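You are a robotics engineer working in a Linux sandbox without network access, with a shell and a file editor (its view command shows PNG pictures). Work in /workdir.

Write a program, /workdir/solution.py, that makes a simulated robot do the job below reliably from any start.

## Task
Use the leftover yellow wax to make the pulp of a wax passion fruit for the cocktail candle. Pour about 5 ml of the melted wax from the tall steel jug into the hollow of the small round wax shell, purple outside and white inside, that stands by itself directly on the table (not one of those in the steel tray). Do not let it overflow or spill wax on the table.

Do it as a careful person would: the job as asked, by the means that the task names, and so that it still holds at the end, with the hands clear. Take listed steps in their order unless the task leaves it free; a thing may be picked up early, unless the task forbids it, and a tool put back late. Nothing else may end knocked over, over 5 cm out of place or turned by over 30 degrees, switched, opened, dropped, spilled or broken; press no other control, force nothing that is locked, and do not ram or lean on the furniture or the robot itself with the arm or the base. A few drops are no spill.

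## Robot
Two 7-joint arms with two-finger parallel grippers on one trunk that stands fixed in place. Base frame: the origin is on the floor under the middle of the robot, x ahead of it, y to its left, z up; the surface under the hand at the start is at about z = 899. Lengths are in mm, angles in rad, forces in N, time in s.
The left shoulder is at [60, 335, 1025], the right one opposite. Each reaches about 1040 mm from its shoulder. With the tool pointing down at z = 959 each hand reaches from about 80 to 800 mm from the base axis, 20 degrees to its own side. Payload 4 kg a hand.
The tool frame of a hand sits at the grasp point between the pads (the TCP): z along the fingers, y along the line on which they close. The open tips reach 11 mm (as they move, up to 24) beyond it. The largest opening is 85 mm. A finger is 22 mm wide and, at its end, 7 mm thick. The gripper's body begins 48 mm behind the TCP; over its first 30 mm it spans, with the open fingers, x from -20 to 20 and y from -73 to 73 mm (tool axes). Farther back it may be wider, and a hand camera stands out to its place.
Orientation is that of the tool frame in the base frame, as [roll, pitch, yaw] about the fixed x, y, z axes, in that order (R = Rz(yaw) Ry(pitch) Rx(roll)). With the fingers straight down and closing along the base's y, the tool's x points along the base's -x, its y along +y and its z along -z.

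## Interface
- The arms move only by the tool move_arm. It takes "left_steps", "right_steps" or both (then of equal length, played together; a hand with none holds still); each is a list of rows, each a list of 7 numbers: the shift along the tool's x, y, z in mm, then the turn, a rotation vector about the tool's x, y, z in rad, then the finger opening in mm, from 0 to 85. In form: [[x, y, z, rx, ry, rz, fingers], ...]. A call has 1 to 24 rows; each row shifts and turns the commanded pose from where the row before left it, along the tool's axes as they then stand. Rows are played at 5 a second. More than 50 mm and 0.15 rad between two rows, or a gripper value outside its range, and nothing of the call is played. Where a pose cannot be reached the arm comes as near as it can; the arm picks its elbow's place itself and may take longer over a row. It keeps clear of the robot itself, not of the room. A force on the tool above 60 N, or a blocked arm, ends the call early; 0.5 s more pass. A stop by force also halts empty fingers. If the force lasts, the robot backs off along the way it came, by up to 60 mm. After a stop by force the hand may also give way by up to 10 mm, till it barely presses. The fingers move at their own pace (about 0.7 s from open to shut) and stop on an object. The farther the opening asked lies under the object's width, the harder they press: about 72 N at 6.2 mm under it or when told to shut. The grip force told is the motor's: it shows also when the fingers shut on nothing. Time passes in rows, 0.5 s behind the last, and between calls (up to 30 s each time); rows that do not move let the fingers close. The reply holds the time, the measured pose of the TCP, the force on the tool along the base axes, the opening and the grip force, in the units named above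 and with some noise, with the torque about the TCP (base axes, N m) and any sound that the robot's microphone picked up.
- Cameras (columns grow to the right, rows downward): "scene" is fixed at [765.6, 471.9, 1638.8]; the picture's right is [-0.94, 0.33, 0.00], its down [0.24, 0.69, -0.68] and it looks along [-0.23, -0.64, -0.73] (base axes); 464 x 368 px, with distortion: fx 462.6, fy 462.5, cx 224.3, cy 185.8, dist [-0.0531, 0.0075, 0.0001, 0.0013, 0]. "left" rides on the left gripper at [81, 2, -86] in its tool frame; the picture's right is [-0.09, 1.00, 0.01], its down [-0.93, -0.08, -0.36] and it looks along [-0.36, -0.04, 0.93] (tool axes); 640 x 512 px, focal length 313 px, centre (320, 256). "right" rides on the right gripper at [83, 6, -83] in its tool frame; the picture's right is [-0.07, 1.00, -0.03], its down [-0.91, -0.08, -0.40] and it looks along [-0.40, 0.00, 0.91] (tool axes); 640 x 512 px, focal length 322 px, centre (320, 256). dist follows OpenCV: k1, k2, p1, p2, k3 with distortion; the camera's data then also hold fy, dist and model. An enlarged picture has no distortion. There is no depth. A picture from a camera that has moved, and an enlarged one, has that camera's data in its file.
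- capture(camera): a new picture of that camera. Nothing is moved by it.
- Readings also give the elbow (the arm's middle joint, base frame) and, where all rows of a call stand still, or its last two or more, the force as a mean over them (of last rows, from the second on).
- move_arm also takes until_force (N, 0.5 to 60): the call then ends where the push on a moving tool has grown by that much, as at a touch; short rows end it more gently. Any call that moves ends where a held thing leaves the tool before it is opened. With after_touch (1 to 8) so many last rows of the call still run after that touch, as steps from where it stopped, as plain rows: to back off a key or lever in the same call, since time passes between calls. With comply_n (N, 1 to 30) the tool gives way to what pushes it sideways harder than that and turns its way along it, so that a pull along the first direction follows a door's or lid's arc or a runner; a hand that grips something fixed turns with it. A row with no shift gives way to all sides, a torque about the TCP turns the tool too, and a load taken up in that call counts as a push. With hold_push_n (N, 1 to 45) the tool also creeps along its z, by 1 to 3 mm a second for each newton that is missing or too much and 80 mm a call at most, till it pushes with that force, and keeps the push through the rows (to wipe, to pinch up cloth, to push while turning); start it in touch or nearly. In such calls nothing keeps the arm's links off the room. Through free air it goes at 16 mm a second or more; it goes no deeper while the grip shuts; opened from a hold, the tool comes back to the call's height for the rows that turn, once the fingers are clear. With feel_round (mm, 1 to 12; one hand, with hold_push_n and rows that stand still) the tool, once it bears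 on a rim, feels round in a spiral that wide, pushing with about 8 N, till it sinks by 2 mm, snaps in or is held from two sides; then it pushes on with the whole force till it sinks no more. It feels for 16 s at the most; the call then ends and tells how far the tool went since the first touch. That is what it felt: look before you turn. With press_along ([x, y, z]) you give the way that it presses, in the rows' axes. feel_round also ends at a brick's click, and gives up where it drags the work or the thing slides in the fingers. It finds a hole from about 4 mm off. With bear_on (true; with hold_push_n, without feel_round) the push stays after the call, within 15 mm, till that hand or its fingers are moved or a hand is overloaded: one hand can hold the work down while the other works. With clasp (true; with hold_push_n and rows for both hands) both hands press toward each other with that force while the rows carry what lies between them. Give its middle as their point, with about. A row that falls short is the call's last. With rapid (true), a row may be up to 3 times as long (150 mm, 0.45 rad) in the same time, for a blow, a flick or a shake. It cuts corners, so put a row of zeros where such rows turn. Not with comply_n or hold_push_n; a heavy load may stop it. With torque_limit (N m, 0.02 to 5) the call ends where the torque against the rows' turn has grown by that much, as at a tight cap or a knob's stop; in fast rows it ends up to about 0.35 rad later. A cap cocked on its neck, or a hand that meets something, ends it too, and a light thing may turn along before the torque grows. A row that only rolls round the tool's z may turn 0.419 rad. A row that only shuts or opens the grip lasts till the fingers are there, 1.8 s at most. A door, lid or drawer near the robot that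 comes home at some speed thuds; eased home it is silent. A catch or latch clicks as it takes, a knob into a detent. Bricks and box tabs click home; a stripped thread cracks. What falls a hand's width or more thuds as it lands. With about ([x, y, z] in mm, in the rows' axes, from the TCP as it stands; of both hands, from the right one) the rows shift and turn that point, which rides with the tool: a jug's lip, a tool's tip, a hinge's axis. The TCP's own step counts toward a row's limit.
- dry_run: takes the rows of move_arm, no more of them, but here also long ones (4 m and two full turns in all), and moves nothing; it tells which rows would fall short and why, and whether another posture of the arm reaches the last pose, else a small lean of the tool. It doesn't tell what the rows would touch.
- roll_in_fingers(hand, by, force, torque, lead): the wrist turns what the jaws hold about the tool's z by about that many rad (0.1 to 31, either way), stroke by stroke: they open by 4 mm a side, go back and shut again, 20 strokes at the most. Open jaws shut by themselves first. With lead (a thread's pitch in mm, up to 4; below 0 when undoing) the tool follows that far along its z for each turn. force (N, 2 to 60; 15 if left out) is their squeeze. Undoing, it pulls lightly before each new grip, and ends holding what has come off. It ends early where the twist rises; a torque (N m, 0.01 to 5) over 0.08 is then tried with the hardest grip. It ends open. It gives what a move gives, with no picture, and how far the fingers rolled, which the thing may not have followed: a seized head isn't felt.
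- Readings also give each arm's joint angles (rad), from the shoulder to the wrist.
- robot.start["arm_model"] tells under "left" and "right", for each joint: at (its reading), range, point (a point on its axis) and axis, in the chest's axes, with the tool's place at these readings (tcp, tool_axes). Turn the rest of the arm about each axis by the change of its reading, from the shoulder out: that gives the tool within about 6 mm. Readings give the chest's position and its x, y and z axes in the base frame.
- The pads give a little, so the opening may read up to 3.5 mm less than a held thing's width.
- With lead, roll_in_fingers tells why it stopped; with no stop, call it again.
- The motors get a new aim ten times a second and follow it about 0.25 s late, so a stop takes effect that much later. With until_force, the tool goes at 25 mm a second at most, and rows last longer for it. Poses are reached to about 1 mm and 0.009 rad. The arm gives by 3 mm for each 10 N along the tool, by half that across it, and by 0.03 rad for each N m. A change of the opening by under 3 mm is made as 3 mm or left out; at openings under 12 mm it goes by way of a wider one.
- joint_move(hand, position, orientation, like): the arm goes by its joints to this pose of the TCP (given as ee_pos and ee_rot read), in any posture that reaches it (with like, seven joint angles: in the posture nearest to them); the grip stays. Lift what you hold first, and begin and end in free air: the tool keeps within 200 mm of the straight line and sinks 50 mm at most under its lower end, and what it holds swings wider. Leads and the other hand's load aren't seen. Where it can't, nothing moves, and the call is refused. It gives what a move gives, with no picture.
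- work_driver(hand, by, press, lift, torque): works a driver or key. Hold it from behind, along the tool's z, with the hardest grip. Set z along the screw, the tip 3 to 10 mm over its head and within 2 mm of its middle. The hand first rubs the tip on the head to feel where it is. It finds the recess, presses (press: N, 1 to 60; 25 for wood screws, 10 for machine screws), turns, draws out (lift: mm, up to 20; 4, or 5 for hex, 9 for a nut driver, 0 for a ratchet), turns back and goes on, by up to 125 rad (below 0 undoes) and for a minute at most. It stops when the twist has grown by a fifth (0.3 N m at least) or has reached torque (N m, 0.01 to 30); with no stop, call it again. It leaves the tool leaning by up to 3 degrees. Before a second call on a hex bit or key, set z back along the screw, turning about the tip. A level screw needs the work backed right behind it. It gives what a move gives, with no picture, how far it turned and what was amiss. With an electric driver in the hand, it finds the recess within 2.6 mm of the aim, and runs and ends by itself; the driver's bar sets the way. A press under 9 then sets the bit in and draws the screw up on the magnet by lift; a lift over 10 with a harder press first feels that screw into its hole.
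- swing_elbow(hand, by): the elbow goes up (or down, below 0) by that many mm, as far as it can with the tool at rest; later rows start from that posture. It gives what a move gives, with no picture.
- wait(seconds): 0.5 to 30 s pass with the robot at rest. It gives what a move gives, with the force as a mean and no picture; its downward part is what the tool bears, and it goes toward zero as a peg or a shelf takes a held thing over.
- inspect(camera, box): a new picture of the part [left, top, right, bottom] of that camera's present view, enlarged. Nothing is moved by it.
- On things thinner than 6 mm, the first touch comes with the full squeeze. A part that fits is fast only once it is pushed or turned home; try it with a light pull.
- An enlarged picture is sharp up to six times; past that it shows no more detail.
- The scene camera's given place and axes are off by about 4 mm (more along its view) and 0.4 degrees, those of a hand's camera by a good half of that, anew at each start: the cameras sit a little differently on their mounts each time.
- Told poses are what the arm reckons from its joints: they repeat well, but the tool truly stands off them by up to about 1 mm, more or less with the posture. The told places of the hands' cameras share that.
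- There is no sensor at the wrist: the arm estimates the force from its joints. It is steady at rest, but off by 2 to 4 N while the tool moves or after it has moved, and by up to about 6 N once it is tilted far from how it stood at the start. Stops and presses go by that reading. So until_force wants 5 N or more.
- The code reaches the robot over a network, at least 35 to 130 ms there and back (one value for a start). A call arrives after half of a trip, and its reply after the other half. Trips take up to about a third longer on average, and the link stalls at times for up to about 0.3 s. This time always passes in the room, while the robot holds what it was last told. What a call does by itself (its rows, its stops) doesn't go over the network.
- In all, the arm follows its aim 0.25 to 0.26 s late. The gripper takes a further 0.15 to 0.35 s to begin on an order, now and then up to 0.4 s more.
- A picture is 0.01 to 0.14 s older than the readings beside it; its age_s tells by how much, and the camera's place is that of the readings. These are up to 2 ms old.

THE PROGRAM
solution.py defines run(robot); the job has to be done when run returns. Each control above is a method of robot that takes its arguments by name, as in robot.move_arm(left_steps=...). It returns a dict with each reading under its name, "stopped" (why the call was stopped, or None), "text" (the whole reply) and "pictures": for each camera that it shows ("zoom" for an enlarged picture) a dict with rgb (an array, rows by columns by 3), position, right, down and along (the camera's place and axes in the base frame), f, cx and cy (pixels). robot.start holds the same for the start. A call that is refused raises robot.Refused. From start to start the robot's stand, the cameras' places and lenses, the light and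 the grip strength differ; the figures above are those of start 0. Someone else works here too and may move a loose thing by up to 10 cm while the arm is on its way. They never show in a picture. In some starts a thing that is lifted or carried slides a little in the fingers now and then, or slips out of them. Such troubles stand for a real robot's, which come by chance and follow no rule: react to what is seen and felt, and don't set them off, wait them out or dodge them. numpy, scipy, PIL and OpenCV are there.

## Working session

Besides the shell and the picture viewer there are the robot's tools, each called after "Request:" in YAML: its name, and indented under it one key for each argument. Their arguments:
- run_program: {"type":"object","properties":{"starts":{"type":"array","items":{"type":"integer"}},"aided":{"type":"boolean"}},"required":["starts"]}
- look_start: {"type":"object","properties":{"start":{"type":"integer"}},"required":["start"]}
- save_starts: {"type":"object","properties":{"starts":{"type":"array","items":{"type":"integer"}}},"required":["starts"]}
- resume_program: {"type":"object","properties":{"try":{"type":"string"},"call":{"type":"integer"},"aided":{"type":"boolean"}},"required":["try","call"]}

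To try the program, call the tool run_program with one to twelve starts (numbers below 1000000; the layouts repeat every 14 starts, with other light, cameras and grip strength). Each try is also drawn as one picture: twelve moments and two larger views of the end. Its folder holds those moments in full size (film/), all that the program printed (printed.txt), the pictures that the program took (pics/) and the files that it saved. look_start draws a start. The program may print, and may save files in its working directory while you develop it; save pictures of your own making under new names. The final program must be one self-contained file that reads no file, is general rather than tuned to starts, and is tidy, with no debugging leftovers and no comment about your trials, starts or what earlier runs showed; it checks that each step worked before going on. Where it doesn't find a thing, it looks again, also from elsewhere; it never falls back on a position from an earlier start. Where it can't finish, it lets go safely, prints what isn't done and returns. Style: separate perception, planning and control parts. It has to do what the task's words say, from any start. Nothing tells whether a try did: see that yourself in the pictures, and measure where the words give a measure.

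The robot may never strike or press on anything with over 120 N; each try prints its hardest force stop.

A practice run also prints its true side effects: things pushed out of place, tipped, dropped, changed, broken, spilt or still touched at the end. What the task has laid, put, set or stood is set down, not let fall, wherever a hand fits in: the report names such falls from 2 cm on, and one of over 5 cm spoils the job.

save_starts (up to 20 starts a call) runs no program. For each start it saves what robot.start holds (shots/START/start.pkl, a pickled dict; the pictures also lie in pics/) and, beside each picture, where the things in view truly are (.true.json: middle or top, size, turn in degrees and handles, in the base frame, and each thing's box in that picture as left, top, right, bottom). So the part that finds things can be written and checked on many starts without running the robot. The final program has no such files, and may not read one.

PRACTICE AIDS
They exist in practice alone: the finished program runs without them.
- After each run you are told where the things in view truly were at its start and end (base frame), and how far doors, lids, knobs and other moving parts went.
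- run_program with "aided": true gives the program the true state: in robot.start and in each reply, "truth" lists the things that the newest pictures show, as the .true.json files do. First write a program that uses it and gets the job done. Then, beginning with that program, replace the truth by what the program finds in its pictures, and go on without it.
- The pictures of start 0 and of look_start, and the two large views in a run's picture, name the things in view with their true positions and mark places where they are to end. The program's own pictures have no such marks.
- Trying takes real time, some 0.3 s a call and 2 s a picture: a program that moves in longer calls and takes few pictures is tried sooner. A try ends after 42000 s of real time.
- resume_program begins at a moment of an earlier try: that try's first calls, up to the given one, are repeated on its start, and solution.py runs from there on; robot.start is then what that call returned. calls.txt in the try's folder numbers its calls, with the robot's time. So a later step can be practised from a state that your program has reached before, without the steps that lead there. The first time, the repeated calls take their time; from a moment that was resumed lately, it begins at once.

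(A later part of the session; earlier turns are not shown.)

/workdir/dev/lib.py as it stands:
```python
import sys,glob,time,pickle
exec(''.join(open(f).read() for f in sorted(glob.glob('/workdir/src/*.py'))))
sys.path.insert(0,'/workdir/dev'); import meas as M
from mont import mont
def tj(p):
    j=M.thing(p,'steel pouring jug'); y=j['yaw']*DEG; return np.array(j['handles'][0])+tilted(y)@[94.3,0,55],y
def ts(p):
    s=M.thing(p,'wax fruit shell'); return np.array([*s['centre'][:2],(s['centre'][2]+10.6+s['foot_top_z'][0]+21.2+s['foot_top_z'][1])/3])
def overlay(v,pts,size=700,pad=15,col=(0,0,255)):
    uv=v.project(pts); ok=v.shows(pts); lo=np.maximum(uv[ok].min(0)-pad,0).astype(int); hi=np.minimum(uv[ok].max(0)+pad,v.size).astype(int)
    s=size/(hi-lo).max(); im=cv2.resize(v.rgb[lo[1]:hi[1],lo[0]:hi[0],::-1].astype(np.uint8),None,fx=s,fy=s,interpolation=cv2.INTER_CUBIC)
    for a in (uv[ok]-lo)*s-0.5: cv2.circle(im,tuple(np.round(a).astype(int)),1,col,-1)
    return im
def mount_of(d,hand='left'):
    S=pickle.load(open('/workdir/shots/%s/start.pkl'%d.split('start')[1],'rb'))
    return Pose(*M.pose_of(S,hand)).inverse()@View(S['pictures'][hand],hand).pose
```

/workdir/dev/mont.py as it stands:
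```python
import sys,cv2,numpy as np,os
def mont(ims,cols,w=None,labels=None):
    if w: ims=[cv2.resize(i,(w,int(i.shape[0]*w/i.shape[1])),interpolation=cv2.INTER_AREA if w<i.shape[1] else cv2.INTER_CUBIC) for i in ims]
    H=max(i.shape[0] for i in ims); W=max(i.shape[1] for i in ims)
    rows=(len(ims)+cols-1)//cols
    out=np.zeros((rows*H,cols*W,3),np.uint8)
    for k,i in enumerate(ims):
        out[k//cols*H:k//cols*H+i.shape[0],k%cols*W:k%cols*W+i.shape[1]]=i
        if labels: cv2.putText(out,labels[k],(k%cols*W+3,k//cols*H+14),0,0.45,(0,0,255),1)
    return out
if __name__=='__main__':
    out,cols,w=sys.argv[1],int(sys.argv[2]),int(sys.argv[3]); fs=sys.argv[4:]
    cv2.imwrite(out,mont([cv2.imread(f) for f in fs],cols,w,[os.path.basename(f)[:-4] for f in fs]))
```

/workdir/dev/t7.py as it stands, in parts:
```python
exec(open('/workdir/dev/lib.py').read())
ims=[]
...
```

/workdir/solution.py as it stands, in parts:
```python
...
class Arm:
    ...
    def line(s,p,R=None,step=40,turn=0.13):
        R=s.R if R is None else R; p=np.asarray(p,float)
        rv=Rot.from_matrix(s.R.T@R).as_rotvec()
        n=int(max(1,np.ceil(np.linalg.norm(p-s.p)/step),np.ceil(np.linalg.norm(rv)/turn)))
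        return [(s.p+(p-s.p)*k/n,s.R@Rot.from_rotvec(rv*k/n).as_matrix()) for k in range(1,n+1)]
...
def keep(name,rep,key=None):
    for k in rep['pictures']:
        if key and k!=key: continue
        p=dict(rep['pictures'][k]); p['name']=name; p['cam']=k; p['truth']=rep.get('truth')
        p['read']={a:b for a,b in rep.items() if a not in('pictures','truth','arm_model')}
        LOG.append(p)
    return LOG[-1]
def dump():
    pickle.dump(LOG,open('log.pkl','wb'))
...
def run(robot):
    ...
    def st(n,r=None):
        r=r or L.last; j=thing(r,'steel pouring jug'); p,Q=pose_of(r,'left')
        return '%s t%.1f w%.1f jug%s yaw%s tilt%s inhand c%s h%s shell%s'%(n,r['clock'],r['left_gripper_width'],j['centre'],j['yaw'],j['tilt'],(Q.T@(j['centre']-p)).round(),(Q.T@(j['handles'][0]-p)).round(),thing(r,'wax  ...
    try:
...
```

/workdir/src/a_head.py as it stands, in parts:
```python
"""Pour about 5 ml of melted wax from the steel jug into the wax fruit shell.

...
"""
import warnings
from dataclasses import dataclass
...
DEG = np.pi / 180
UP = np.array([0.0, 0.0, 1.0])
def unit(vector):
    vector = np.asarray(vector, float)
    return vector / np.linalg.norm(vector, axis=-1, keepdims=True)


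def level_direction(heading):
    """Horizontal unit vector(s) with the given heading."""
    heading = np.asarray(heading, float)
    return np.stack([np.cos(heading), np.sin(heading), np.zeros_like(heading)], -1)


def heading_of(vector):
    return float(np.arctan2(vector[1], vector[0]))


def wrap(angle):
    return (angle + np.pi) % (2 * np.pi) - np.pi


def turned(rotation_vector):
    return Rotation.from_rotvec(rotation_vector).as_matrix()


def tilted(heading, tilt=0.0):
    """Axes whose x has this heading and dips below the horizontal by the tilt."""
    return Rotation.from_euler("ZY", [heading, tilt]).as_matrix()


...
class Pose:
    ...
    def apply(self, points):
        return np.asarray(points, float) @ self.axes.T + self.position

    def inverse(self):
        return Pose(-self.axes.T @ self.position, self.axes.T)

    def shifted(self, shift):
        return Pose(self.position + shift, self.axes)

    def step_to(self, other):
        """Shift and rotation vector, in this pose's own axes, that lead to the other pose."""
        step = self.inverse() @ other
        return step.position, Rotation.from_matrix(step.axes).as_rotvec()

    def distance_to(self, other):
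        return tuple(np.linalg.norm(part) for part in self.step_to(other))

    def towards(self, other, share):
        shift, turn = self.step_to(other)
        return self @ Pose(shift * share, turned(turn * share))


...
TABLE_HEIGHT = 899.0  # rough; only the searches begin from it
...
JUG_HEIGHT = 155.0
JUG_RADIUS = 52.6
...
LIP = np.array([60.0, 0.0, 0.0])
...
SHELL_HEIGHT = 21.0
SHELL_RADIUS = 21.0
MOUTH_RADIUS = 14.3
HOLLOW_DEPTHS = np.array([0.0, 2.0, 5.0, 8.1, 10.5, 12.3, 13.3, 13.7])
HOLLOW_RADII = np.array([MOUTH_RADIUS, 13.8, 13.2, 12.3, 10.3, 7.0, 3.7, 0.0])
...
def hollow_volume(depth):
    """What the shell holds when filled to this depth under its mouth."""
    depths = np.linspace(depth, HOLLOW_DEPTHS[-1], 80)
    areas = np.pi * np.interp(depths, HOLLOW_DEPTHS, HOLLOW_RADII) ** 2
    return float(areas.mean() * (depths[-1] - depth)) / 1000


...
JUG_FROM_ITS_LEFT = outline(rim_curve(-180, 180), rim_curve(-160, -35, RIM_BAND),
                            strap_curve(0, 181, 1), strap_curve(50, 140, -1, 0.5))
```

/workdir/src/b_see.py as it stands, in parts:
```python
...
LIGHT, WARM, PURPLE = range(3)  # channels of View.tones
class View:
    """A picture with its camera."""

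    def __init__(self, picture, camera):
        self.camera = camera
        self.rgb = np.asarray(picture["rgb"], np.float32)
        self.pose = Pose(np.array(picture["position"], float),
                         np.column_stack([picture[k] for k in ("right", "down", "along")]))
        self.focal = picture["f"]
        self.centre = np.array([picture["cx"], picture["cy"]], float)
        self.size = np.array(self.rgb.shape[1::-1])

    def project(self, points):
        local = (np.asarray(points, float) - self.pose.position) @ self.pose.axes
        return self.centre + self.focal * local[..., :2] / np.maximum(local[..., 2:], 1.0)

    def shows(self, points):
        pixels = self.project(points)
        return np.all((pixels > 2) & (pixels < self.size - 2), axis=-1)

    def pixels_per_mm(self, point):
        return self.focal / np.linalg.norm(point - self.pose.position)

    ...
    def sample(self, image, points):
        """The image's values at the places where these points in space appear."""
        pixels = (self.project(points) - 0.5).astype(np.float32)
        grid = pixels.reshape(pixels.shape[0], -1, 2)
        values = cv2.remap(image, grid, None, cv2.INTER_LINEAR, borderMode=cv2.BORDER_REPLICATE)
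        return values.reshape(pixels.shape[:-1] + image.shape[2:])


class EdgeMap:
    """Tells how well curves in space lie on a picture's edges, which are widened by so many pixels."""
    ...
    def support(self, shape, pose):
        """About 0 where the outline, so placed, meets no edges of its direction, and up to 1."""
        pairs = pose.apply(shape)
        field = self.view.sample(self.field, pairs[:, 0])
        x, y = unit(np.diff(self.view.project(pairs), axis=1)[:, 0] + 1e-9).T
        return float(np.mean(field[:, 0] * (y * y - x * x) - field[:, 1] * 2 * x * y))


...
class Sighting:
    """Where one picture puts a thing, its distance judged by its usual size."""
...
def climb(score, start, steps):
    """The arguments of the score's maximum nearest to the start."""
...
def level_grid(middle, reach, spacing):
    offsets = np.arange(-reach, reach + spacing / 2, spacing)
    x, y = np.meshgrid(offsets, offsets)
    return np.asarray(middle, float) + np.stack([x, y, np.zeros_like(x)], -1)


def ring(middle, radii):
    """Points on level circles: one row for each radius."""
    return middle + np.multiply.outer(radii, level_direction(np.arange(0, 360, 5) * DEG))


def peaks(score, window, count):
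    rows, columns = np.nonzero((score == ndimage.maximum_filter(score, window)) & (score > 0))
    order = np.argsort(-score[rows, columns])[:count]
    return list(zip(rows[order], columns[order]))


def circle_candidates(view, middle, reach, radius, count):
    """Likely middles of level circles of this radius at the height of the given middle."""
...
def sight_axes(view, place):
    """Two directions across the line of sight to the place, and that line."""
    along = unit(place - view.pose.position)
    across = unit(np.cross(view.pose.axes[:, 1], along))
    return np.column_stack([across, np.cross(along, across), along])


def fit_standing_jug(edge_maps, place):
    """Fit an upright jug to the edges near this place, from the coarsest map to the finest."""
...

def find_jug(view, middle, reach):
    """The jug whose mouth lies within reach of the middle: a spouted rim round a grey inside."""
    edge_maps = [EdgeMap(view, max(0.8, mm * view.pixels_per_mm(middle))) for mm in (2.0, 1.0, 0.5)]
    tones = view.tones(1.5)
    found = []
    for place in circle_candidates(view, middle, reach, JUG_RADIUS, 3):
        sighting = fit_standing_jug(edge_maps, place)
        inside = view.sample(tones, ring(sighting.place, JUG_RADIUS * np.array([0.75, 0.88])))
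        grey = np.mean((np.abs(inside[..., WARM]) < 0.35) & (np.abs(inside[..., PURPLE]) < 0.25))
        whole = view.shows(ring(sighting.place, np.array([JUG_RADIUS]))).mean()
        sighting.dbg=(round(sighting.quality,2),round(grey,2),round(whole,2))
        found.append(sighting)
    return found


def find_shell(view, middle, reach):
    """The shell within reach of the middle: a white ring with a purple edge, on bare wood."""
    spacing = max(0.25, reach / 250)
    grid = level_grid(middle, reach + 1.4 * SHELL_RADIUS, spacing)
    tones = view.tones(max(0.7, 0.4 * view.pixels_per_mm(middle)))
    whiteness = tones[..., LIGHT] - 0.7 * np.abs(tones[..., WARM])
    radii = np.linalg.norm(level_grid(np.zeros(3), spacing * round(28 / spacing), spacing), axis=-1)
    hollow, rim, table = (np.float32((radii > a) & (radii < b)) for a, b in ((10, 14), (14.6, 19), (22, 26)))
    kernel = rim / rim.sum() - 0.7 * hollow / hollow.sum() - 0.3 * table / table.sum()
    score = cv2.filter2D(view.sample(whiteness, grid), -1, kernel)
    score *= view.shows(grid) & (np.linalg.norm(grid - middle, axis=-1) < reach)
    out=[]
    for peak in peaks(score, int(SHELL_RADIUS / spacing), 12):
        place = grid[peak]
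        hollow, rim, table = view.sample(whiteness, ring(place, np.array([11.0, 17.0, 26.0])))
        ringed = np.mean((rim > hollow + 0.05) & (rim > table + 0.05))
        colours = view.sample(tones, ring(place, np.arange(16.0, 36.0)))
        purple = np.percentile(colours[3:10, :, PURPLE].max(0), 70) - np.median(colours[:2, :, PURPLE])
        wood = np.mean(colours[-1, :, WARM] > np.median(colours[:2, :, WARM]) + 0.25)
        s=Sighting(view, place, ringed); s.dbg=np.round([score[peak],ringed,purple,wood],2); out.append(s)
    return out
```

View /workdir/view/a.png

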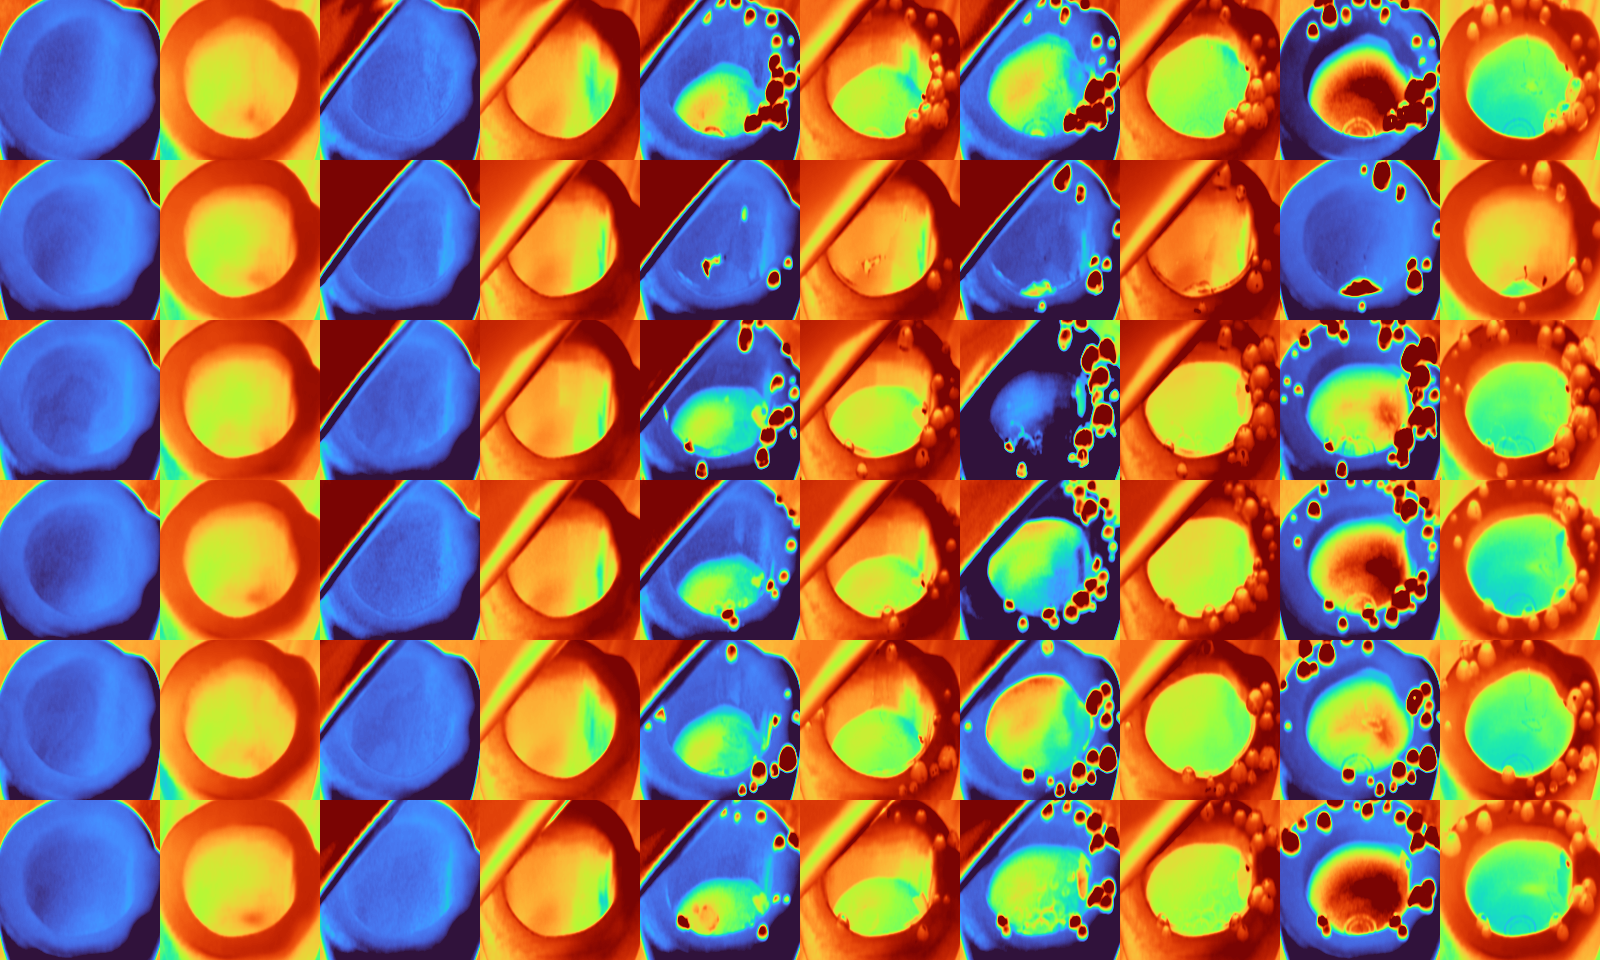

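```bash
cd /workdir; python3 - <<'E'
s=open('src/b_see.py').read()
a=s.index('def find_jug(')
s=s[:a]+'''def find_jug(view, middle, reach):
    """The jug whose mouth lies within reach of the middle: a spouted rim round a grey inside."""
    edge_maps = [EdgeMap(view, max(0.8, mm * view.pixels_per_mm(middle))) for mm in (2.0, 1.0, 0.5)]
    tones = view.tones(1.5)
    found = []
    for place in circle_candidates(view, middle, reach + JUG_RADIUS, JUG_RADIUS, 3):
        sighting = fit_standing_jug(edge_maps, place)
        inside = view.sample(tones, ring(sighting.place, JUG_RADIUS * np.array([0.75, 0.88])))
        grey = np.mean((np.abs(inside[..., WARM]) < 0.4) & (np.abs(inside[..., PURPLE]) < 0.25))
        if sighting.quality > 0.25 and grey > 0.7 and abs(sighting.place[2] - middle[2]) < 45:
            found.append(sighting)
    return max(found, key=lambda s: s.quality, default=None)


def find_shell(view, middle, reach):
    """The shell within reach of the middle: a white ring with a purple edge, on bare wood."""
    spacing = max(0.25, reach / 250)
    grid = level_grid(middle, reach + 1.4 * SHELL_RADIUS, spacing)
    tones = view.tones(max(0.7, 0.4 * view.pixels_per_mm(middle)))
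    whiteness = tones[..., LIGHT] - 0.7 * np.minimum(np.abs(tones[..., WARM]), 0.8)
    radii = np.linalg.norm(level_grid(np.zeros(3), spacing * round(28 / spacing), spacing), axis=-1)
    hollow, rim, table = (np.float32((radii > a) & (radii < b)) for a, b in ((10, 14), (14.6, 19), (22, 26)))
    kernel = rim / rim.sum() - 0.7 * hollow / hollow.sum() - 0.3 * table / table.sum()
    score = cv2.filter2D(view.sample(whiteness, grid), -1, kernel)
    score *= view.shows(grid) & (np.linalg.norm(grid - middle, axis=-1) < reach)
    found = []
    for peak in peaks(score, int(SHELL_RADIUS / spacing), 40):
        place = grid[peak]
        hollow, *rim, table = view.sample(whiteness, ring(place, np.array([11.0, 16.0, 18.0, 26.0])))
        ringed = np.mean(np.max(rim, axis=0) > np.maximum(hollow, table) + 0.05)
        colours = view.sample(tones, ring(place, np.arange(16.0, 36.0)))
        white = np.median(colours[:2], axis=(0, 1))
        purple = np.percentile(colours[3:10, :, PURPLE].max(0), 70) - white[PURPLE]
        wood = np.mean((colours[-1, :, WARM] > white[WARM] + 0.2) & (colours[-1, :, PURPLE] > -0.3))
        if ringed > 0.8 and abs(white[WARM]) < 0.4 and purple > 0.03 and wood > 0.45:
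            found.append(Sighting(view, place, ringed + wood))
    return max(found, key=lambda s: s.quality, default=None)


def find_candles(view, jug_place):
    """Places of the tall cocktail glasses, known by the yellow wax in their bowls."""
    spacing = 3.0
    grid = level_grid(jug_place - 30 * UP, 420, spacing)
    in_mouth = view.pose.position + (grid - view.pose.position) * (
        (jug_place[2] - view.pose.position[2]) / (grid[0, 0, 2] - view.pose.position[2]))
    yellow = ((view.sample(view.tones(1.5), grid)[..., WARM] > 1.45) & view.shows(grid)
              & (view.sample(view.rgb[..., 0] - 0.9 * view.rgb[..., 1], grid) > 0)
              & (np.linalg.norm(in_mouth - jug_place, axis=-1) > 1.2 * JUG_RADIUS))
    labels, count = ndimage.label(ndimage.binary_opening(yellow, iterations=2))
    blobs = [grid[labels == k + 1] for k in range(count)]
    return [blob.mean(0) for blob in blobs if len(blob) * spacing ** 2 > 900]


class Layout:
    """The jug and the shell, fitted to sightings by one camera along with how that sits on its mount.

    The unknowns: the jug's place (3), the shell's x and y (2), the camera's shift (3) and
    turn (3), and how much larger than usual the jug is (1). Both things stand on one table.
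    """
    SPREADS = np.array([2.3, 2.3, 3.8, 0.003, 0.003, 0.003, 0.015])

    def __init__(self, jug_sightings, shell_sightings):
        self.jug_sightings, self.shell_sightings = jug_sightings, shell_sightings
        rows = [np.hstack([np.zeros((7, 5)), np.diag(1 / self.SPREADS)])]
        values = [np.zeros(7)]
        for sightings, is_jug in ((jug_sightings, True), (shell_sightings, False)):
            for sighting in sightings:
                distance = np.linalg.norm(sighting.place - sighting.view.pose.position)
                spreads = [0.5, 0.5, 0.006 * distance] if is_jug else [0.8, 0.8, distance]
                weights = (sight_axes(sighting.view, sighting.place) / spreads).T
                rows.append(weights @ self.effects(sighting, is_jug))
                values.append(weights @ (sighting.place + (not is_jug) * (JUG_HEIGHT - SHELL_HEIGHT) * UP))
        rows, values = np.vstack(rows), np.concatenate(values)
        self.unknowns = np.linalg.lstsq(rows, values, rcond=None)[0]
        self.misfit = np.abs(rows @ self.unknowns - values).max()
        self.size = 1 + self.unknowns[11]
        first = jug_sightings[0].heading
        self.heading = first + np.median([wrap(s.heading - first) for s in jug_sightings])
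        self.jug = Pose(self.unknowns[:3], tilted(self.heading))
        self.table = self.unknowns[2] - JUG_HEIGHT * self.size
        self.shell = np.array([*self.unknowns[3:5], self.table + SHELL_HEIGHT])

    @staticmethod
    def effects(sighting, is_jug):
        """How the sighted place depends on the unknowns."""
        camera = sighting.view.pose
        ray = sighting.place - camera.position
        effects = np.zeros((3, 12))
        effects[:, 5:8] = camera.axes
        effects[:, 8:11] = np.cross(camera.axes.T, ray).T
        if is_jug:
            effects[:, :3] = np.eye(3)
            effects[:, 11] = -ray
        else:
            effects[:, [3, 4, 2]] = np.eye(3)
            effects[2, 11] = -JUG_HEIGHT
        return effects

    def jug_place(self, sighting):
        """Where the jug truly is, by a further sighting with the same camera."""
        return sighting.place - self.effects(sighting, True)[:, 5:] @ self.unknowns[5:]


class HoldTracker:
    """Follows the jug's pose in the gripping hand's frame with that hand's camera."""

    def __init__(self, mount):
        self.mount = mount
        self.bias = None  # how far this camera misplaces the jug; learnt from the first picture

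    def look(self, view, expected):
        """The jug's pose in the hand, near the expected one, or None if it isn't there."""
        learning = self.bias is None
        tool = view.pose @ self.mount.inverse()
        seen = expected if learning else expected.shifted(self.bias)
        shape = JUG_FROM_ITS_LEFT[view.shows((tool @ seen).apply(JUG_FROM_ITS_LEFT[:, 0] + [10, 0, 0]))]
        spreads = np.array([10, 10 if learning else 0.5, 10, 0.5 * DEG, 1.5 * DEG, 2.5 * DEG])

        def slid(x):
            return Pose(x[:3], turned(x[3:])) @ seen

        def score(edges, x):
            return edges.support(shape, tool @ slid(x)) - 0.005 * np.sum((x / spreads) ** 2)

        edge_maps = [EdgeMap(view, width) for width in (4.0, 2.0, 1.2)]
        best = max((np.array([x, y, z, 0, 0, 0]) for x in np.arange(-12, 13, 1.5)
                    for y in (np.arange(-9, 10, 3) if learning else [0]) for z in np.arange(-14, 15, 2)),
                   key=lambda x: score(edge_maps[0], x))
        for edges in edge_maps:
            best = climb(lambda x: score(edges, x), best, [1, 1, 1, DEG, DEG, DEG])
        self.dbg = (np.round(np.r_[best[:3], best[3:] / DEG], 2), round(score(edge_maps[-1], best), 2))
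        if score(edge_maps[-1], best) < 0.3:
            return None
        if learning:
            self.bias = slid(best).position - expected.position
        return slid(best).shifted(-self.bias)


class Gauge:
    """Reads how much wax the shell holds from how high it stands on the hollow's far wall."""

    def __init__(self, sighting):
        view, self.place = sighting.view, sighting.place
        sight = self.place - view.pose.position
        self.depths = np.arange(0.0, 13.0, 0.1)
        radii = np.interp(self.depths, HOLLOW_DEPTHS, HOLLOW_RADII)
        around = level_direction(heading_of(sight) + np.arange(-36, 37, 3) * DEG)
        wall = np.multiply.outer(radii, around) - self.depths[:, None, None] * UP
        in_mouth = wall + self.depths[:, None, None] * sight / sight[2]
        self.visible = (in_mouth @ sight > 0) | (np.linalg.norm(in_mouth, axis=-1) < MOUTH_RADIUS - 1.5)
        self.wall = self.place + wall
        tones = view.tones(1.5)
        far_rim = self.place + np.multiply.outer(np.arange(14.5, 17.5), around)
        self.white = np.percentile(view.sample(tones, far_rim)[..., WARM], 30)
        self.pattern = self.purple_plan(view, tones, 26.0)

    def purple_plan(self, view, tones, reach):
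        return np.clip(view.sample(tones, level_grid(self.place - 6 * UP, reach, 0.5))[..., PURPLE], 0, 0.3)

    def read(self, view):
        """The volume in the shell, or None if the shell no longer stands in its place."""
        tones = view.tones(1.5)
        match = cv2.matchTemplate(self.purple_plan(view, tones, 30.0), self.pattern, cv2.TM_CCOEFF_NORMED)
        shift = 0.5 * (np.array(np.unravel_index(match.argmax(), match.shape)) - len(match) // 2)
        self.dbg = (round(float(match.max()), 2), shift)
        if match.max() < 0.5 or np.linalg.norm(shift) > 2.5:
            return None
        wet = view.sample(tones, self.wall)[..., WARM] > self.white + 0.09
        votes = np.where(self.visible, np.where(wet, 1, -1), 0).sum(1)
        agreement = np.cumsum(votes[::-1])[::-1]
        return hollow_volume(self.depths[agreement.argmax()]) if agreement.max() > 10 else 0.0

'''
open('src/b_see.py','w').write(s)
E
cat > src/c_plan.py <<'E'

# ------------------------------------------------------------------ planning

SHOULDERS = {"left": np.array([60.0, 335.0, 1025.0]), "right": np.array([60.0, -335.0, 1025.0])}
WRIST_BEHIND_TCP = 310.0
WRIST_RANGE = (245.0, 720.0)  # from the shoulder

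# The left hand lies level, its camera up, and pinches the strap's faces from the jug's left.
# Tipping the jug is then a roll of the wrist.
GRIP_PLACE = np.array([-95.0, 4.0, -47.0])
GRIP_AXES = np.array([[0.0, -1.0, 0.0], [0.0, 0.0, -1.0], [1.0, 0.0, 0.0]])
GRIP_POSTURE = [0.2, 0.9, -0.4, 1.9, 0.3, -1.1, 0.2]
GRIP_OPENING = 22.0  # any wider, and the inner finger brushes the jug's wall
LEFT_PARKED = Pose(np.array([520.0, 220.0, 1200.0]), tilted(45 * DEG) @ GRIP_AXES)

CARRY_LIFT = 28.0
LIP_BEHIND = 7.0  # of the shell's middle, since the wax leaves the lip going forward
LIP_ABOVE = 13.0
REST_RISE = 22.0  # between doses the jug is raised and tipped back, out of the gauge's way
REST_TILT = 6 * DEG
PULSE_TILT = 1.5 * DEG
CANDLE_RADIUS = 65.0  # with the wick holder that lies across the glass


def overreach(hand, tool):
    """By how much the wrist would lie outside its range."""
    span = np.linalg.norm(tool.apply([0, 0, -WRIST_BEHIND_TCP]) - SHOULDERS[hand])
    return max(0.0, WRIST_RANGE[0] - span, span - WRIST_RANGE[1])


@dataclass
class Vantage:
    """A way for the right hand to look at a place; its angles are in degrees."""
    heading: float
    dip: float
    distance: float
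    aside: float  # between the line of sight and the fingers
    roll: float = 0.0  # 0 has the camera above the fingers, 90 at their right

    def tool(self, mount, place):
        sight, left, up = tilted(self.heading * DEG, self.dip * DEG).T
        outward = np.cos(self.roll * DEG) * up - np.sin(self.roll * DEG) * left
        axes = np.column_stack([outward, np.cross(sight, outward), sight]) @ turned([0, self.aside * DEG, 0])
        return Pose(place - sight * self.distance - axes @ mount.position, axes)

    def reachable_tool(self, mount, place):
        tool = self.tool(mount, place)
        inward = unit((SHOULDERS["right"] - tool.apply([0, 0, -WRIST_BEHIND_TCP])) * [1, 1, 0])
        return tool.shifted(1.25 * overreach("right", tool) * inward)


OVERVIEW = Vantage(20, 52, 370, 25)
OVER_JUG = Vantage(22, 82, 240, 38)
OVER_SHELL = Vantage(25, 84, 330, 46)
BESIDE_JUG = (Vantage(70, 50, 250, 22), Vantage(100, 50, 270, 38, 90))


def jug_search_places():
    return [np.array([x, y, TABLE_HEIGHT + JUG_HEIGHT])
            for x, y in ((700.0, -50.0), (640.0, -170.0), (760.0, 80.0), (740.0, -320.0))]


def shell_search_places(jug):
    """Places on the table round the sighted jug, first where its spout points."""
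    foot = jug.place - (JUG_HEIGHT - SHELL_HEIGHT) * UP
    return [foot + 130 * level_direction(jug.heading + turn * DEG) for turn in (0, -60, 60, -120, 180)]


def grip_pose(layout):
    return layout.jug @ Pose(GRIP_PLACE * layout.size, GRIP_AXES)


def backed_off(tool, distance=65.0):
    return tool.shifted(-distance * tool.axes[:, 2])


def straight_path(start, end, step, turn):
    distance, angle = start.distance_to(end)
    count = int(max(1, np.ceil(distance / step), np.ceil(angle / turn)))
    return [start.towards(end, k / count) for k in range(1, count + 1)]


def eased(count):
    """Shares of a way that begins and ends slowly, so that the wax doesn't slosh."""
    return (1 - np.cos(np.pi * np.arange(1, count + 1) / count)) / 2


@dataclass
class PourPlan:
    """Poses of the jug for pouring along a heading, and the vantage for watching it."""
    layout: Layout
    heading: float
    watch: Vantage

    def jug_by_lip(self, lip, heading, tilt, clearance):
        """The jug with its lip there, or higher if its foot needs that to clear the table."""
        size, axes = self.layout.size, tilted(heading, tilt)
        jug = Pose(lip - axes @ LIP * size, axes)
        foot = jug.apply(np.array([JUG_RADIUS, 0, -JUG_HEIGHT]) * size)
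        return jug.shifted(max(0.0, self.layout.table + clearance - foot[2]) * UP)

    def pouring(self, tilt):
        lip = self.layout.shell - LIP_BEHIND * level_direction(self.heading) + LIP_ABOVE * UP
        return self.jug_by_lip(lip, self.heading, tilt, 8.0)

    def resting(self, tilt):
        lip = self.pouring(tilt).apply(LIP * self.layout.size) + REST_RISE * UP
        return self.jug_by_lip(lip, self.heading, tilt - REST_TILT, 15.0)

    def carrying(self, standing, tilt):
        """The jug's way from just over where it stood to its rest over the shell."""
        first, last = (jug.apply(LIP * self.layout.size) for jug in (standing, self.resting(tilt)))
        first[2] = last[2]
        heading = heading_of(standing.axes[:, 0])
        return [self.jug_by_lip(first + (last - first) * share, heading + wrap(self.heading - heading) * share,
                                (tilt - REST_TILT) * share, CARRY_LIFT + (15.0 - CARRY_LIFT) * share ** 4)
                for share in (0.0, *eased(35))]

    def cost(self, mounts, candles):
        """Grows as the jug or the hand nears a candle, or an arm the end of its reach."""
        jug = self.pouring(80 * DEG)
        tool = jug @ Pose(GRIP_PLACE, GRIP_AXES)
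        bodies = [(tool.apply(mounts["left"].position), 40.0), (jug.apply([0, 0, -30]), 60.0)]
        bodies += [(tool.apply([0, 0, -back]), 55.0) for back in (80, 160, 240, 320)]
        gap = min((np.linalg.norm((place - candle)[:2]) - radius - CANDLE_RADIUS
                   for place, radius in bodies for candle in candles), default=np.inf)
        return (max(0.0, 10 - gap) + 5 * overreach("left", tool)
                + 0.5 * overreach("right", self.watch.tool(mounts["right"], self.layout.shell)))


def plan_pour(layout, mounts, candles):
    """Pour ahead and to the left, so that the right hand can look in under the jug."""
    options = [(0.5 * abs(heading - 50) + abs(across - 55),
                PourPlan(layout, heading * DEG, Vantage(heading + across, 32, 360, 50, 90)))
               for heading in range(20, 76, 5) for across in (55, 50, 45)]
    return min(options, key=lambda option: option[0] + option[1].cost(mounts, candles))[1]


class Dosing:
    """Chooses the tilt for each dose from what the last one gave."""
    WANTED = 4.7
    FIRST_TILT = 77.5 * DEG
    LAST_TILT = 87 * DEG
    VOLUME_PER_TILT = 13 / DEG  # how much less the jug holds as it is tipped farther

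    def __init__(self):
        self.tilt = self.FIRST_TILT
        self.volume = 0.0
        self.flowed_at = None

    def enough(self):
        return self.volume > self.WANTED - 0.25

    def hopeless(self):
        """The jug is tipped so far that wax should have shown in the shell."""
        return self.tilt > (self.LAST_TILT if self.flowed_at is None else self.flowed_at + 1.5 * DEG)

    def record(self, volume):
        dose = max(0.0, volume - self.volume)
        self.volume += dose
        if dose > 0.25:
            self.flowed_at = self.tilt
        if self.flowed_at is None:
            self.tilt += (0.35 if dose < 0.05 else 0.2) * DEG
        else:
            wish = np.clip((self.WANTED - self.volume) / 2, 0.3, 0.7)
            self.tilt += dose / self.VOLUME_PER_TILT + (wish - dose) * 0.3 * DEG

    def back_off(self, angle):
        """The hold has changed, so the tilt is less sure: come up to the flow again."""
        self.tilt = max(self.FIRST_TILT, self.tilt - angle)

E
cat > src/d_ctl.py <<'E'

# ------------------------------------------------------------------- control

class Setback(Exception):
    """A step didn't work out; the job can begin again with a new look."""


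class Unfinished(Exception):
    """Going on wouldn't be safe."""


class Arm:
    def __init__(self, robot, hand):
        self.robot, self.hand = robot, hand
        self.opening = 85.0
        self.note(robot.start)
        self.aim = self.pose
        self.mount = self.pose.inverse() @ View(robot.start["pictures"][hand]).pose

    def note(self, reply):
        self.pose = Pose(np.array(reply[self.hand + "_ee_pos"], float),
                         Rotation.from_euler("xyz", reply[self.hand + "_ee_rot"]).as_matrix())
        self.width = reply[self.hand + "_gripper_width"]

    def follow(self, path, **options):
        """Play one row for each pose; tells whether the hand got to the last."""
        for first in range(0, len(path), 24):
            part = path[first:first + 24]
            rows = [[*map(float, np.concatenate(a.step_to(b))), self.opening]
                    for a, b in zip([self.aim, *part], part)]
            reply = self.robot.move_arm(**{self.hand + "_steps": rows}, **options)
            self.note(reply)
            distance, angle = self.pose.distance_to(part[-1])
            if reply["stopped"] or distance > 6 or angle > 0.06:
                self.aim = self.pose
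                return False
            self.aim = part[-1]
        return True

    def go(self, pose, step=35.0, turn=0.12, **options):
        return self.follow(straight_path(self.aim, pose, step, turn) + [pose], **options)

    def swing(self, pose, posture=None):
        """Go by the joints, for large turns in free air; failing that, in a straight line."""
        with warnings.catch_warnings():
            warnings.simplefilter("ignore")  # a level hand sits at the Euler angles' singularity
            angles = Rotation.from_matrix(pose.axes).as_euler("xyz")
        try:
            reply = self.robot.joint_move(hand=self.hand, position=pose.position.tolist(),
                                          orientation=angles.tolist(), **({"like": posture} if posture else {}))
        except self.robot.Refused:
            return self.go(pose)
        self.note(reply)
        self.aim = self.pose if reply["stopped"] else pose
        return not reply["stopped"]

    def set_fingers(self, opening):
        self.opening = opening
        self.follow([self.aim] * 5)

    def look(self):
        return View(self.robot.capture(camera=self.hand)["pictures"][self.hand])

    def look_closely(self, view, place, radius):
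        """An enlarged picture round the place, which the camera still sees as in the given view."""
        middle, half = view.project(place), radius * view.pixels_per_mm(place)
        box = np.clip([middle - half, middle + half], 0, view.size).astype(int).ravel().tolist()
        return View(self.robot.inspect(camera=self.hand, box=box)["pictures"]["zoom"])


def expect(condition, otherwise):
    if not condition:
        raise Setback(otherwise)


class Job:
    ATTEMPTS = 5

    def __init__(self, robot):
        self.robot = robot
        self.left, self.right = Arm(robot, "left"), Arm(robot, "right")
        self.dosing = Dosing()
        self.plan = self.tracker = self.gauge = self.watch_view = None
        self.standing = None  # the jug's pose on the table when it was gripped
        self.hold = None  # the jug's pose in the left hand, while it is held
        self.way_back = []  # poses through which the jug has been carried
        self.at_handle = False

    def do(self):
        self.unfold()
        for attempt in range(1, self.ATTEMPTS + 1):
            try:
                self.survey()
                self.grip_jug()
                self.watch_shell()
                self.carry_to_shell()
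                self.pour()
                return
            except Setback as setback:
                if attempt == self.ATTEMPTS:
                    raise
                print(f"Beginning again: {setback}.")
                self.dosing.back_off(1.0 * DEG)
            finally:
                self.put_jug_back()

    def unfold(self):
        """Raise and part the hands, and turn their cameras up."""
        for arm, y in ((self.left, 250.0), (self.right, -250.0)):
            arm.go(Pose(np.array([430.0, y, 1220.0]), arm.aim.axes))
        expect(self.left.swing(LEFT_PARKED, GRIP_POSTURE), "the left arm can't take up its posture")
        expect(self.right.swing(OVERVIEW.tool(self.right.mount, jug_search_places()[0])),
               "the right arm can't take up its posture")

    # Finding the things

    def look_from(self, vantage, place):
        self.right.go(vantage.reachable_tool(self.right.mount, place))
        return self.right.look()

    def search(self, find, vantage, places, name):
        for place in places:
            sighting = find(self.look_from(vantage, place), place, 300)
            if sighting:
                return sighting
        raise Setback(f"the {name} isn't to be seen")

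    def sight_jug(self, vantage, place):
        sighting = find_jug(self.look_from(vantage, place), place, 30)
        expect(sighting, "the jug isn't where it was seen")
        return sighting

    def sight_shell(self, vantage, place):
        view = self.look_from(vantage, place)
        expect(view.shows(place), "the shell is out of the camera's view")
        sighting = find_shell(self.right.look_closely(view, place, 55), place, 20)
        expect(sighting, "the shell isn't where it was seen")
        return view, sighting

    def survey(self):
        """Measure jug and shell from several sides. The right hand ends looking at the jug."""
        glimpse = self.search(find_jug, OVERVIEW, jug_search_places(), "jug")
        jug = self.sight_jug(OVER_JUG, glimpse.place)
        places = shell_search_places(jug)
        shell = find_shell(jug.view, places[0], 300) or self.search(find_shell, OVER_SHELL, places, "shell")
        shell_view, shell = self.sight_shell(OVER_SHELL, shell.place)
        layout = Layout([jug, glimpse, *(self.sight_jug(v, jug.place) for v in BESIDE_JUG)], [shell])
        expect(layout.misfit < 5, "the looks at the jug don't agree")
        candles = [place for view in (glimpse.view, shell_view)
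                   for place in find_candles(view, layout.jug.position)]
        self.plan = plan_pour(layout, {"left": self.left.mount, "right": self.right.mount}, candles)
        self.dbg = candles

    def check_jug(self, tolerance):
        """Where the jug stands now; it has to be within the tolerance of where it was measured."""
        layout = self.plan.layout
        before = layout.jug_sightings[-1]
        now = find_jug(self.right.look(), before.place, 30)
        expect(now, "the jug has been moved")
        shift = layout.jug_place(now) - layout.jug_place(before)
        sight = unit(now.place - now.view.pose.position)
        shift -= sight * shift[2] / sight[2]
        expect(np.linalg.norm(shift) < tolerance, "the jug has been moved")
        return layout.jug.shifted(shift)

    def watch_shell(self):
        """Bring the right camera to where it reads the level, and measure the shell once more."""
        layout = self.plan.layout
        self.watch_view, sighting = self.sight_shell(self.plan.watch, layout.shell)
        layout = Layout(layout.jug_sightings, [*layout.shell_sightings, sighting])
        expect(layout.misfit < 5, "the shell has been moved")
        self.plan.layout = layout
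        self.gauge = Gauge(sighting)

    def read_gauge(self):
        volume = self.gauge.read(self.right.look_closely(self.watch_view, self.gauge.place, 45))
        expect(volume is not None, "the shell has been moved")
        return volume

    # Handling the jug

    def grip_jug(self):
        grip = grip_pose(self.plan.layout)
        if overreach("left", grip) > 10:
            raise Unfinished("the jug's handle is out of the left hand's reach")
        self.left.opening = GRIP_OPENING
        expect(self.left.go(backed_off(grip).shifted(130 * UP)), "the hand didn't get over the handle")
        self.check_jug(3.0)
        expect(self.left.go(backed_off(grip), step=25), "the hand didn't get beside the handle")
        self.check_jug(3.0)
        self.at_handle = True
        expect(self.left.go(grip, step=12), "the hand didn't get to the handle")
        self.left.set_fingers(0.0)
        expect(self.holding(), "the fingers shut on nothing")
        self.standing = self.check_jug(8.0)
        self.tracker = HoldTracker(self.left.mount)
        self.hold = self.tracker.look(self.left.look(), self.left.pose.inverse() @ self.standing)
        expect(self.hold, "the jug isn't seen in the hand")

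    def holding(self):
        return self.left.opening == 0 and 1.2 < self.left.width < 10

    def check_hold(self):
        """Take up any slide of the jug in the fingers; tells whether there was one."""
        hold = self.tracker.look(self.left.look(), self.hold) if self.holding() else None
        expect(hold, "the jug has slipped from its hold")
        distance, angle = hold.inverse().distance_to(self.hold.inverse())
        slid = distance > 0.6 or angle > 0.35 * DEG
        if slid:
            self.hold = hold
        return slid

    def tools(self, jug_path):
        return [jug @ self.hold.inverse() for jug in jug_path]

    def ease_jug(self, jug, count):
        goal, = self.tools([jug])
        return self.left.follow([self.left.aim.towards(goal, share) for share in eased(count)])

    def carry_to_shell(self):
        path = self.plan.carrying(self.standing, self.dosing.tilt)
        self.way_back = path[:1]
        expect(self.ease_jug(path[0], 8), "the jug didn't come up")
        self.check_hold()
        self.way_back = path
        expect(self.left.follow(self.tools(path)), "the jug didn't get to the shell")

    def pour(self):
        self.check_hold()
        self.dosing.volume = self.read_gauge()
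        while not self.dosing.enough():
            if self.dosing.hopeless():
                raise Unfinished("the level in the shell doesn't rise as the jug is tipped")
            self.give_dose(self.dosing.tilt)
            self.dosing.record(self.read_gauge())
            if not self.dosing.enough() and self.check_hold():
                self.dosing.back_off(0.4 * DEG)

    def give_dose(self, tilt):
        """Lower the lip, tip the jug past the brink for about a second, and go back to rest."""
        brink, rest = self.plan.pouring(tilt - PULSE_TILT), self.plan.resting(tilt)
        expect(self.ease_jug(brink, 6), "the jug didn't get down to the shell")
        path = [self.plan.pouring(tilt - PULSE_TILT / 2)] + [self.plan.pouring(tilt)] * 6 + [brink] * 3
        path += [brink.towards(rest, share) for share in eased(5)] + [rest] * 2
        expect(self.left.follow(self.tools(path)), "the jug was stopped over the shell")

    def put_jug_back(self):
        """Stand the jug where it was taken from, let go of it and draw the hand clear."""
        if self.way_back and self.holding():
            self.set_jug_down()
        self.way_back, self.hold = [], None
        if self.at_handle:
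            self.left.set_fingers(GRIP_OPENING)
            self.left.go(backed_off(self.left.aim), step=12)
            self.at_handle = False
        self.left.go(self.left.aim.shifted(max(0.0, LEFT_PARKED.position[2] - 60 - self.left.aim.position[2]) * UP))
        self.left.go(LEFT_PARKED)

    def set_jug_down(self):
        now = self.left.aim @ self.hold
        reached = int(np.argmin([np.dot(now.distance_to(jug), (1, 200)) for jug in self.way_back]))
        self.ease_jug(self.way_back[reached], 5)
        self.left.follow(self.tools(self.way_back[:reached][::-1]))
        for height in (8.0, -0.8):
            with contextlib.suppress(Setback):
                self.check_hold()
            self.ease_jug(self.standing.shifted(height * UP), 6)


def run(robot):
    job = Job(robot)
    try:
        job.do()
    except (Setback, Unfinished, robot.Refused) as trouble:
        print(f"Not done: {trouble}. The shell holds about {job.dosing.volume:.1f} of the 5 ml of wax.")
    else:
        print(f"Poured about {job.dosing.volume:.1f} ml of wax into the shell and put the jug back.")
E
sed -i 's/^import warnings/import contextlib\nimport warnings/' src/a_head.py
python3 - <<'E'
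s=open('/workdir/src/b_see.py').read()
s=s.replace("def __init__(self, picture, camera):\n        self.camera = camera\n","def __init__(self, picture):\n")
open('/workdir/src/b_see.py','w').write(s)
s=open('/workdir/dev/lib.py').read().replace("View(S['pictures'][hand],hand)","View(S['pictures'][hand])")
open('/workdir/dev/lib.py','w').write(s)
E
cat > dev/tail.py <<'E'


# ---- development logger (not part of the final program)
import pickle, sys, inspect as _ins, time as _time
LOG=[]; RES=open('res.txt','w'); ST={}
np.set_printoptions(suppress=True,precision=1,linewidth=200)
def pr_(*a): print(*a,file=RES,flush=True)
def _thing(name):
    t=ST.get('truth')
    if isinstance(t,dict): t=t['things']
    for a in t or []:
        if a['name']==name: return a
class Proxy:
    def __init__(s,r): s.r=r; s.start=r.start; s.Refused=r.Refused; ST['truth']=r.start.get('truth'); ST['read']=r.start
    def __getattr__(s,n):
        def call(**k):
            rep=getattr(s.r,n)(**k)
            if rep.get('truth'): ST['truth']=rep['truth']
            if 'left_ee_pos' in rep:
                ST['read']=rep
                if rep['stopped'] or 'short' in rep['text'] or 'sound' in rep['text']: pr_('!!',n,rep['stopped'],[l for l in rep['text'].split('\n') if not l.startswith(('left_','right_','chest'))])
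            for c,p in rep['pictures'].items():
                f=sys._getframe(); names=[]
                while f: names.append(f.f_code.co_name); f=f.f_back
                p=dict(p); p['name']='%03d_%s'%(len(LOG),[x for x in names if x not in('call','look','look_closely','look_from')][0]); p['cam']=c; p['truth']=rep.get('truth')
                p['read']={a:b for a,b in ST['read'].items() if a not in('pictures','truth','arm_model','text')}; LOG.append(p)
            return rep
        return call
def _wrap(cls,name,after):
    f=getattr(cls,name)
    def g(self,*a,**k):
        try: r=f(self,*a,**k)
        except Exception as e: pr_('EXC',name,repr(e)); raise
        try: after(self,r,*a)
        except Exception as e: pr_('logerr',name,repr(e))
        return r
    setattr(cls,name,g)
def _lay(j,r):
    l=j.plan.layout; t=_thing('steel pouring jug'); s=_thing('wax fruit shell')
    pr_('layout t%.0f'%ST['read']['clock'],l.jug.position,round(l.heading/DEG,1),l.shell,'misfit %.1f size %.3f'%(l.misfit,l.size),'e',l.unknowns[5:8],'psi',round(j.plan.heading/DEG),j.plan.watch.heading,'q',[round(s.quality,2) for s in l.jug_sightings],'h',[round(float(s.heading/DEG),1) for s in l.jug_sightings],'candles',*[c[:2] for c in j.dbg])
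    if t and s: pr_('  ERR jug',l.jug.position-(np.array(t['handles'][0])+tilted(t['yaw']*DEG)@[94.3,0,55]),round(l.heading/DEG-t['yaw'],1),'shell',l.shell-s['centre']-[0,0,10.6])
    pr_('  qR',np.round(ST['read']['right_joint angles'],1),'qL',np.round(ST['read']['left_joint angles'],1))
def _hold(j,r):
    g=j.hold.inverse(); t=_thing('steel pouring jug')
    pr_('hold',r,g.position,Rotation.from_matrix(GRIP_AXES@j.hold.axes).as_rotvec()/DEG,'d',j.tracker.dbg[0].tolist(),j.tracker.dbg[1],'w',j.left.width,*(['true',j.left.pose.inverse().apply(t['handles'][0])-j.hold.apply([-94.3,0,-55])] if t else []))
def _tilt(j):
    jug=j.left.pose@j.hold; return np.arccos(jug.axes[2,2])/DEG,tilted(j.plan.heading).T@(jug.apply(LIP)-j.plan.layout.shell)
def _ease(j,r,*a): ST['brink']=_tilt(j)
_wrap(Job,'survey',_lay); _wrap(Job,'watch_shell',_lay); _wrap(Job,'grip_jug',_hold); _wrap(Job,'check_hold',_hold); _wrap(Job,'ease_jug',_ease)
_wrap(Job,'check_jug',lambda j,r,*a:pr_('check_jug',r.position-j.plan.layout.jug.position))
_wrap(Job,'read_gauge',lambda j,r:pr_('P %.2f %.2f brink %.2f'%(j.dosing.tilt/DEG,r,ST['brink'][0]+PULSE_TILT/DEG-j.dosing.tilt/DEG),ST['brink'][1],*j.gauge.dbg,'t%.0f'%ST['read']['clock'],LOG[-1]['name'][:3]))
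def _end(j,r):
    if j.gauge: pr_('END',j.gauge.read(j.right.look_closely(j.watch_view,j.gauge.place,45)),'t%.0f'%ST['read']['clock'])
_wrap(Job,'do',_end)
_run=run
def run(robot):
    try: _run(Proxy(robot))
    finally: pickle.dump(LOG,open('log.pkl','wb'))
E
cat > build.sh <<'E'
#!/bin/bash
# ./build.sh [dev tails...]  (no argument = final program)
cd /workdir; cat src/*.py "$@" > solution.py; python3 -c "import solution"
E
chmod +x build.sh; ./build.sh dev/tail.py; wc -l solution.py; df -h /workdir | tail -1
```

```text
945 solution.py
/dev/vda        252G  2.7G   79G   4% /
```

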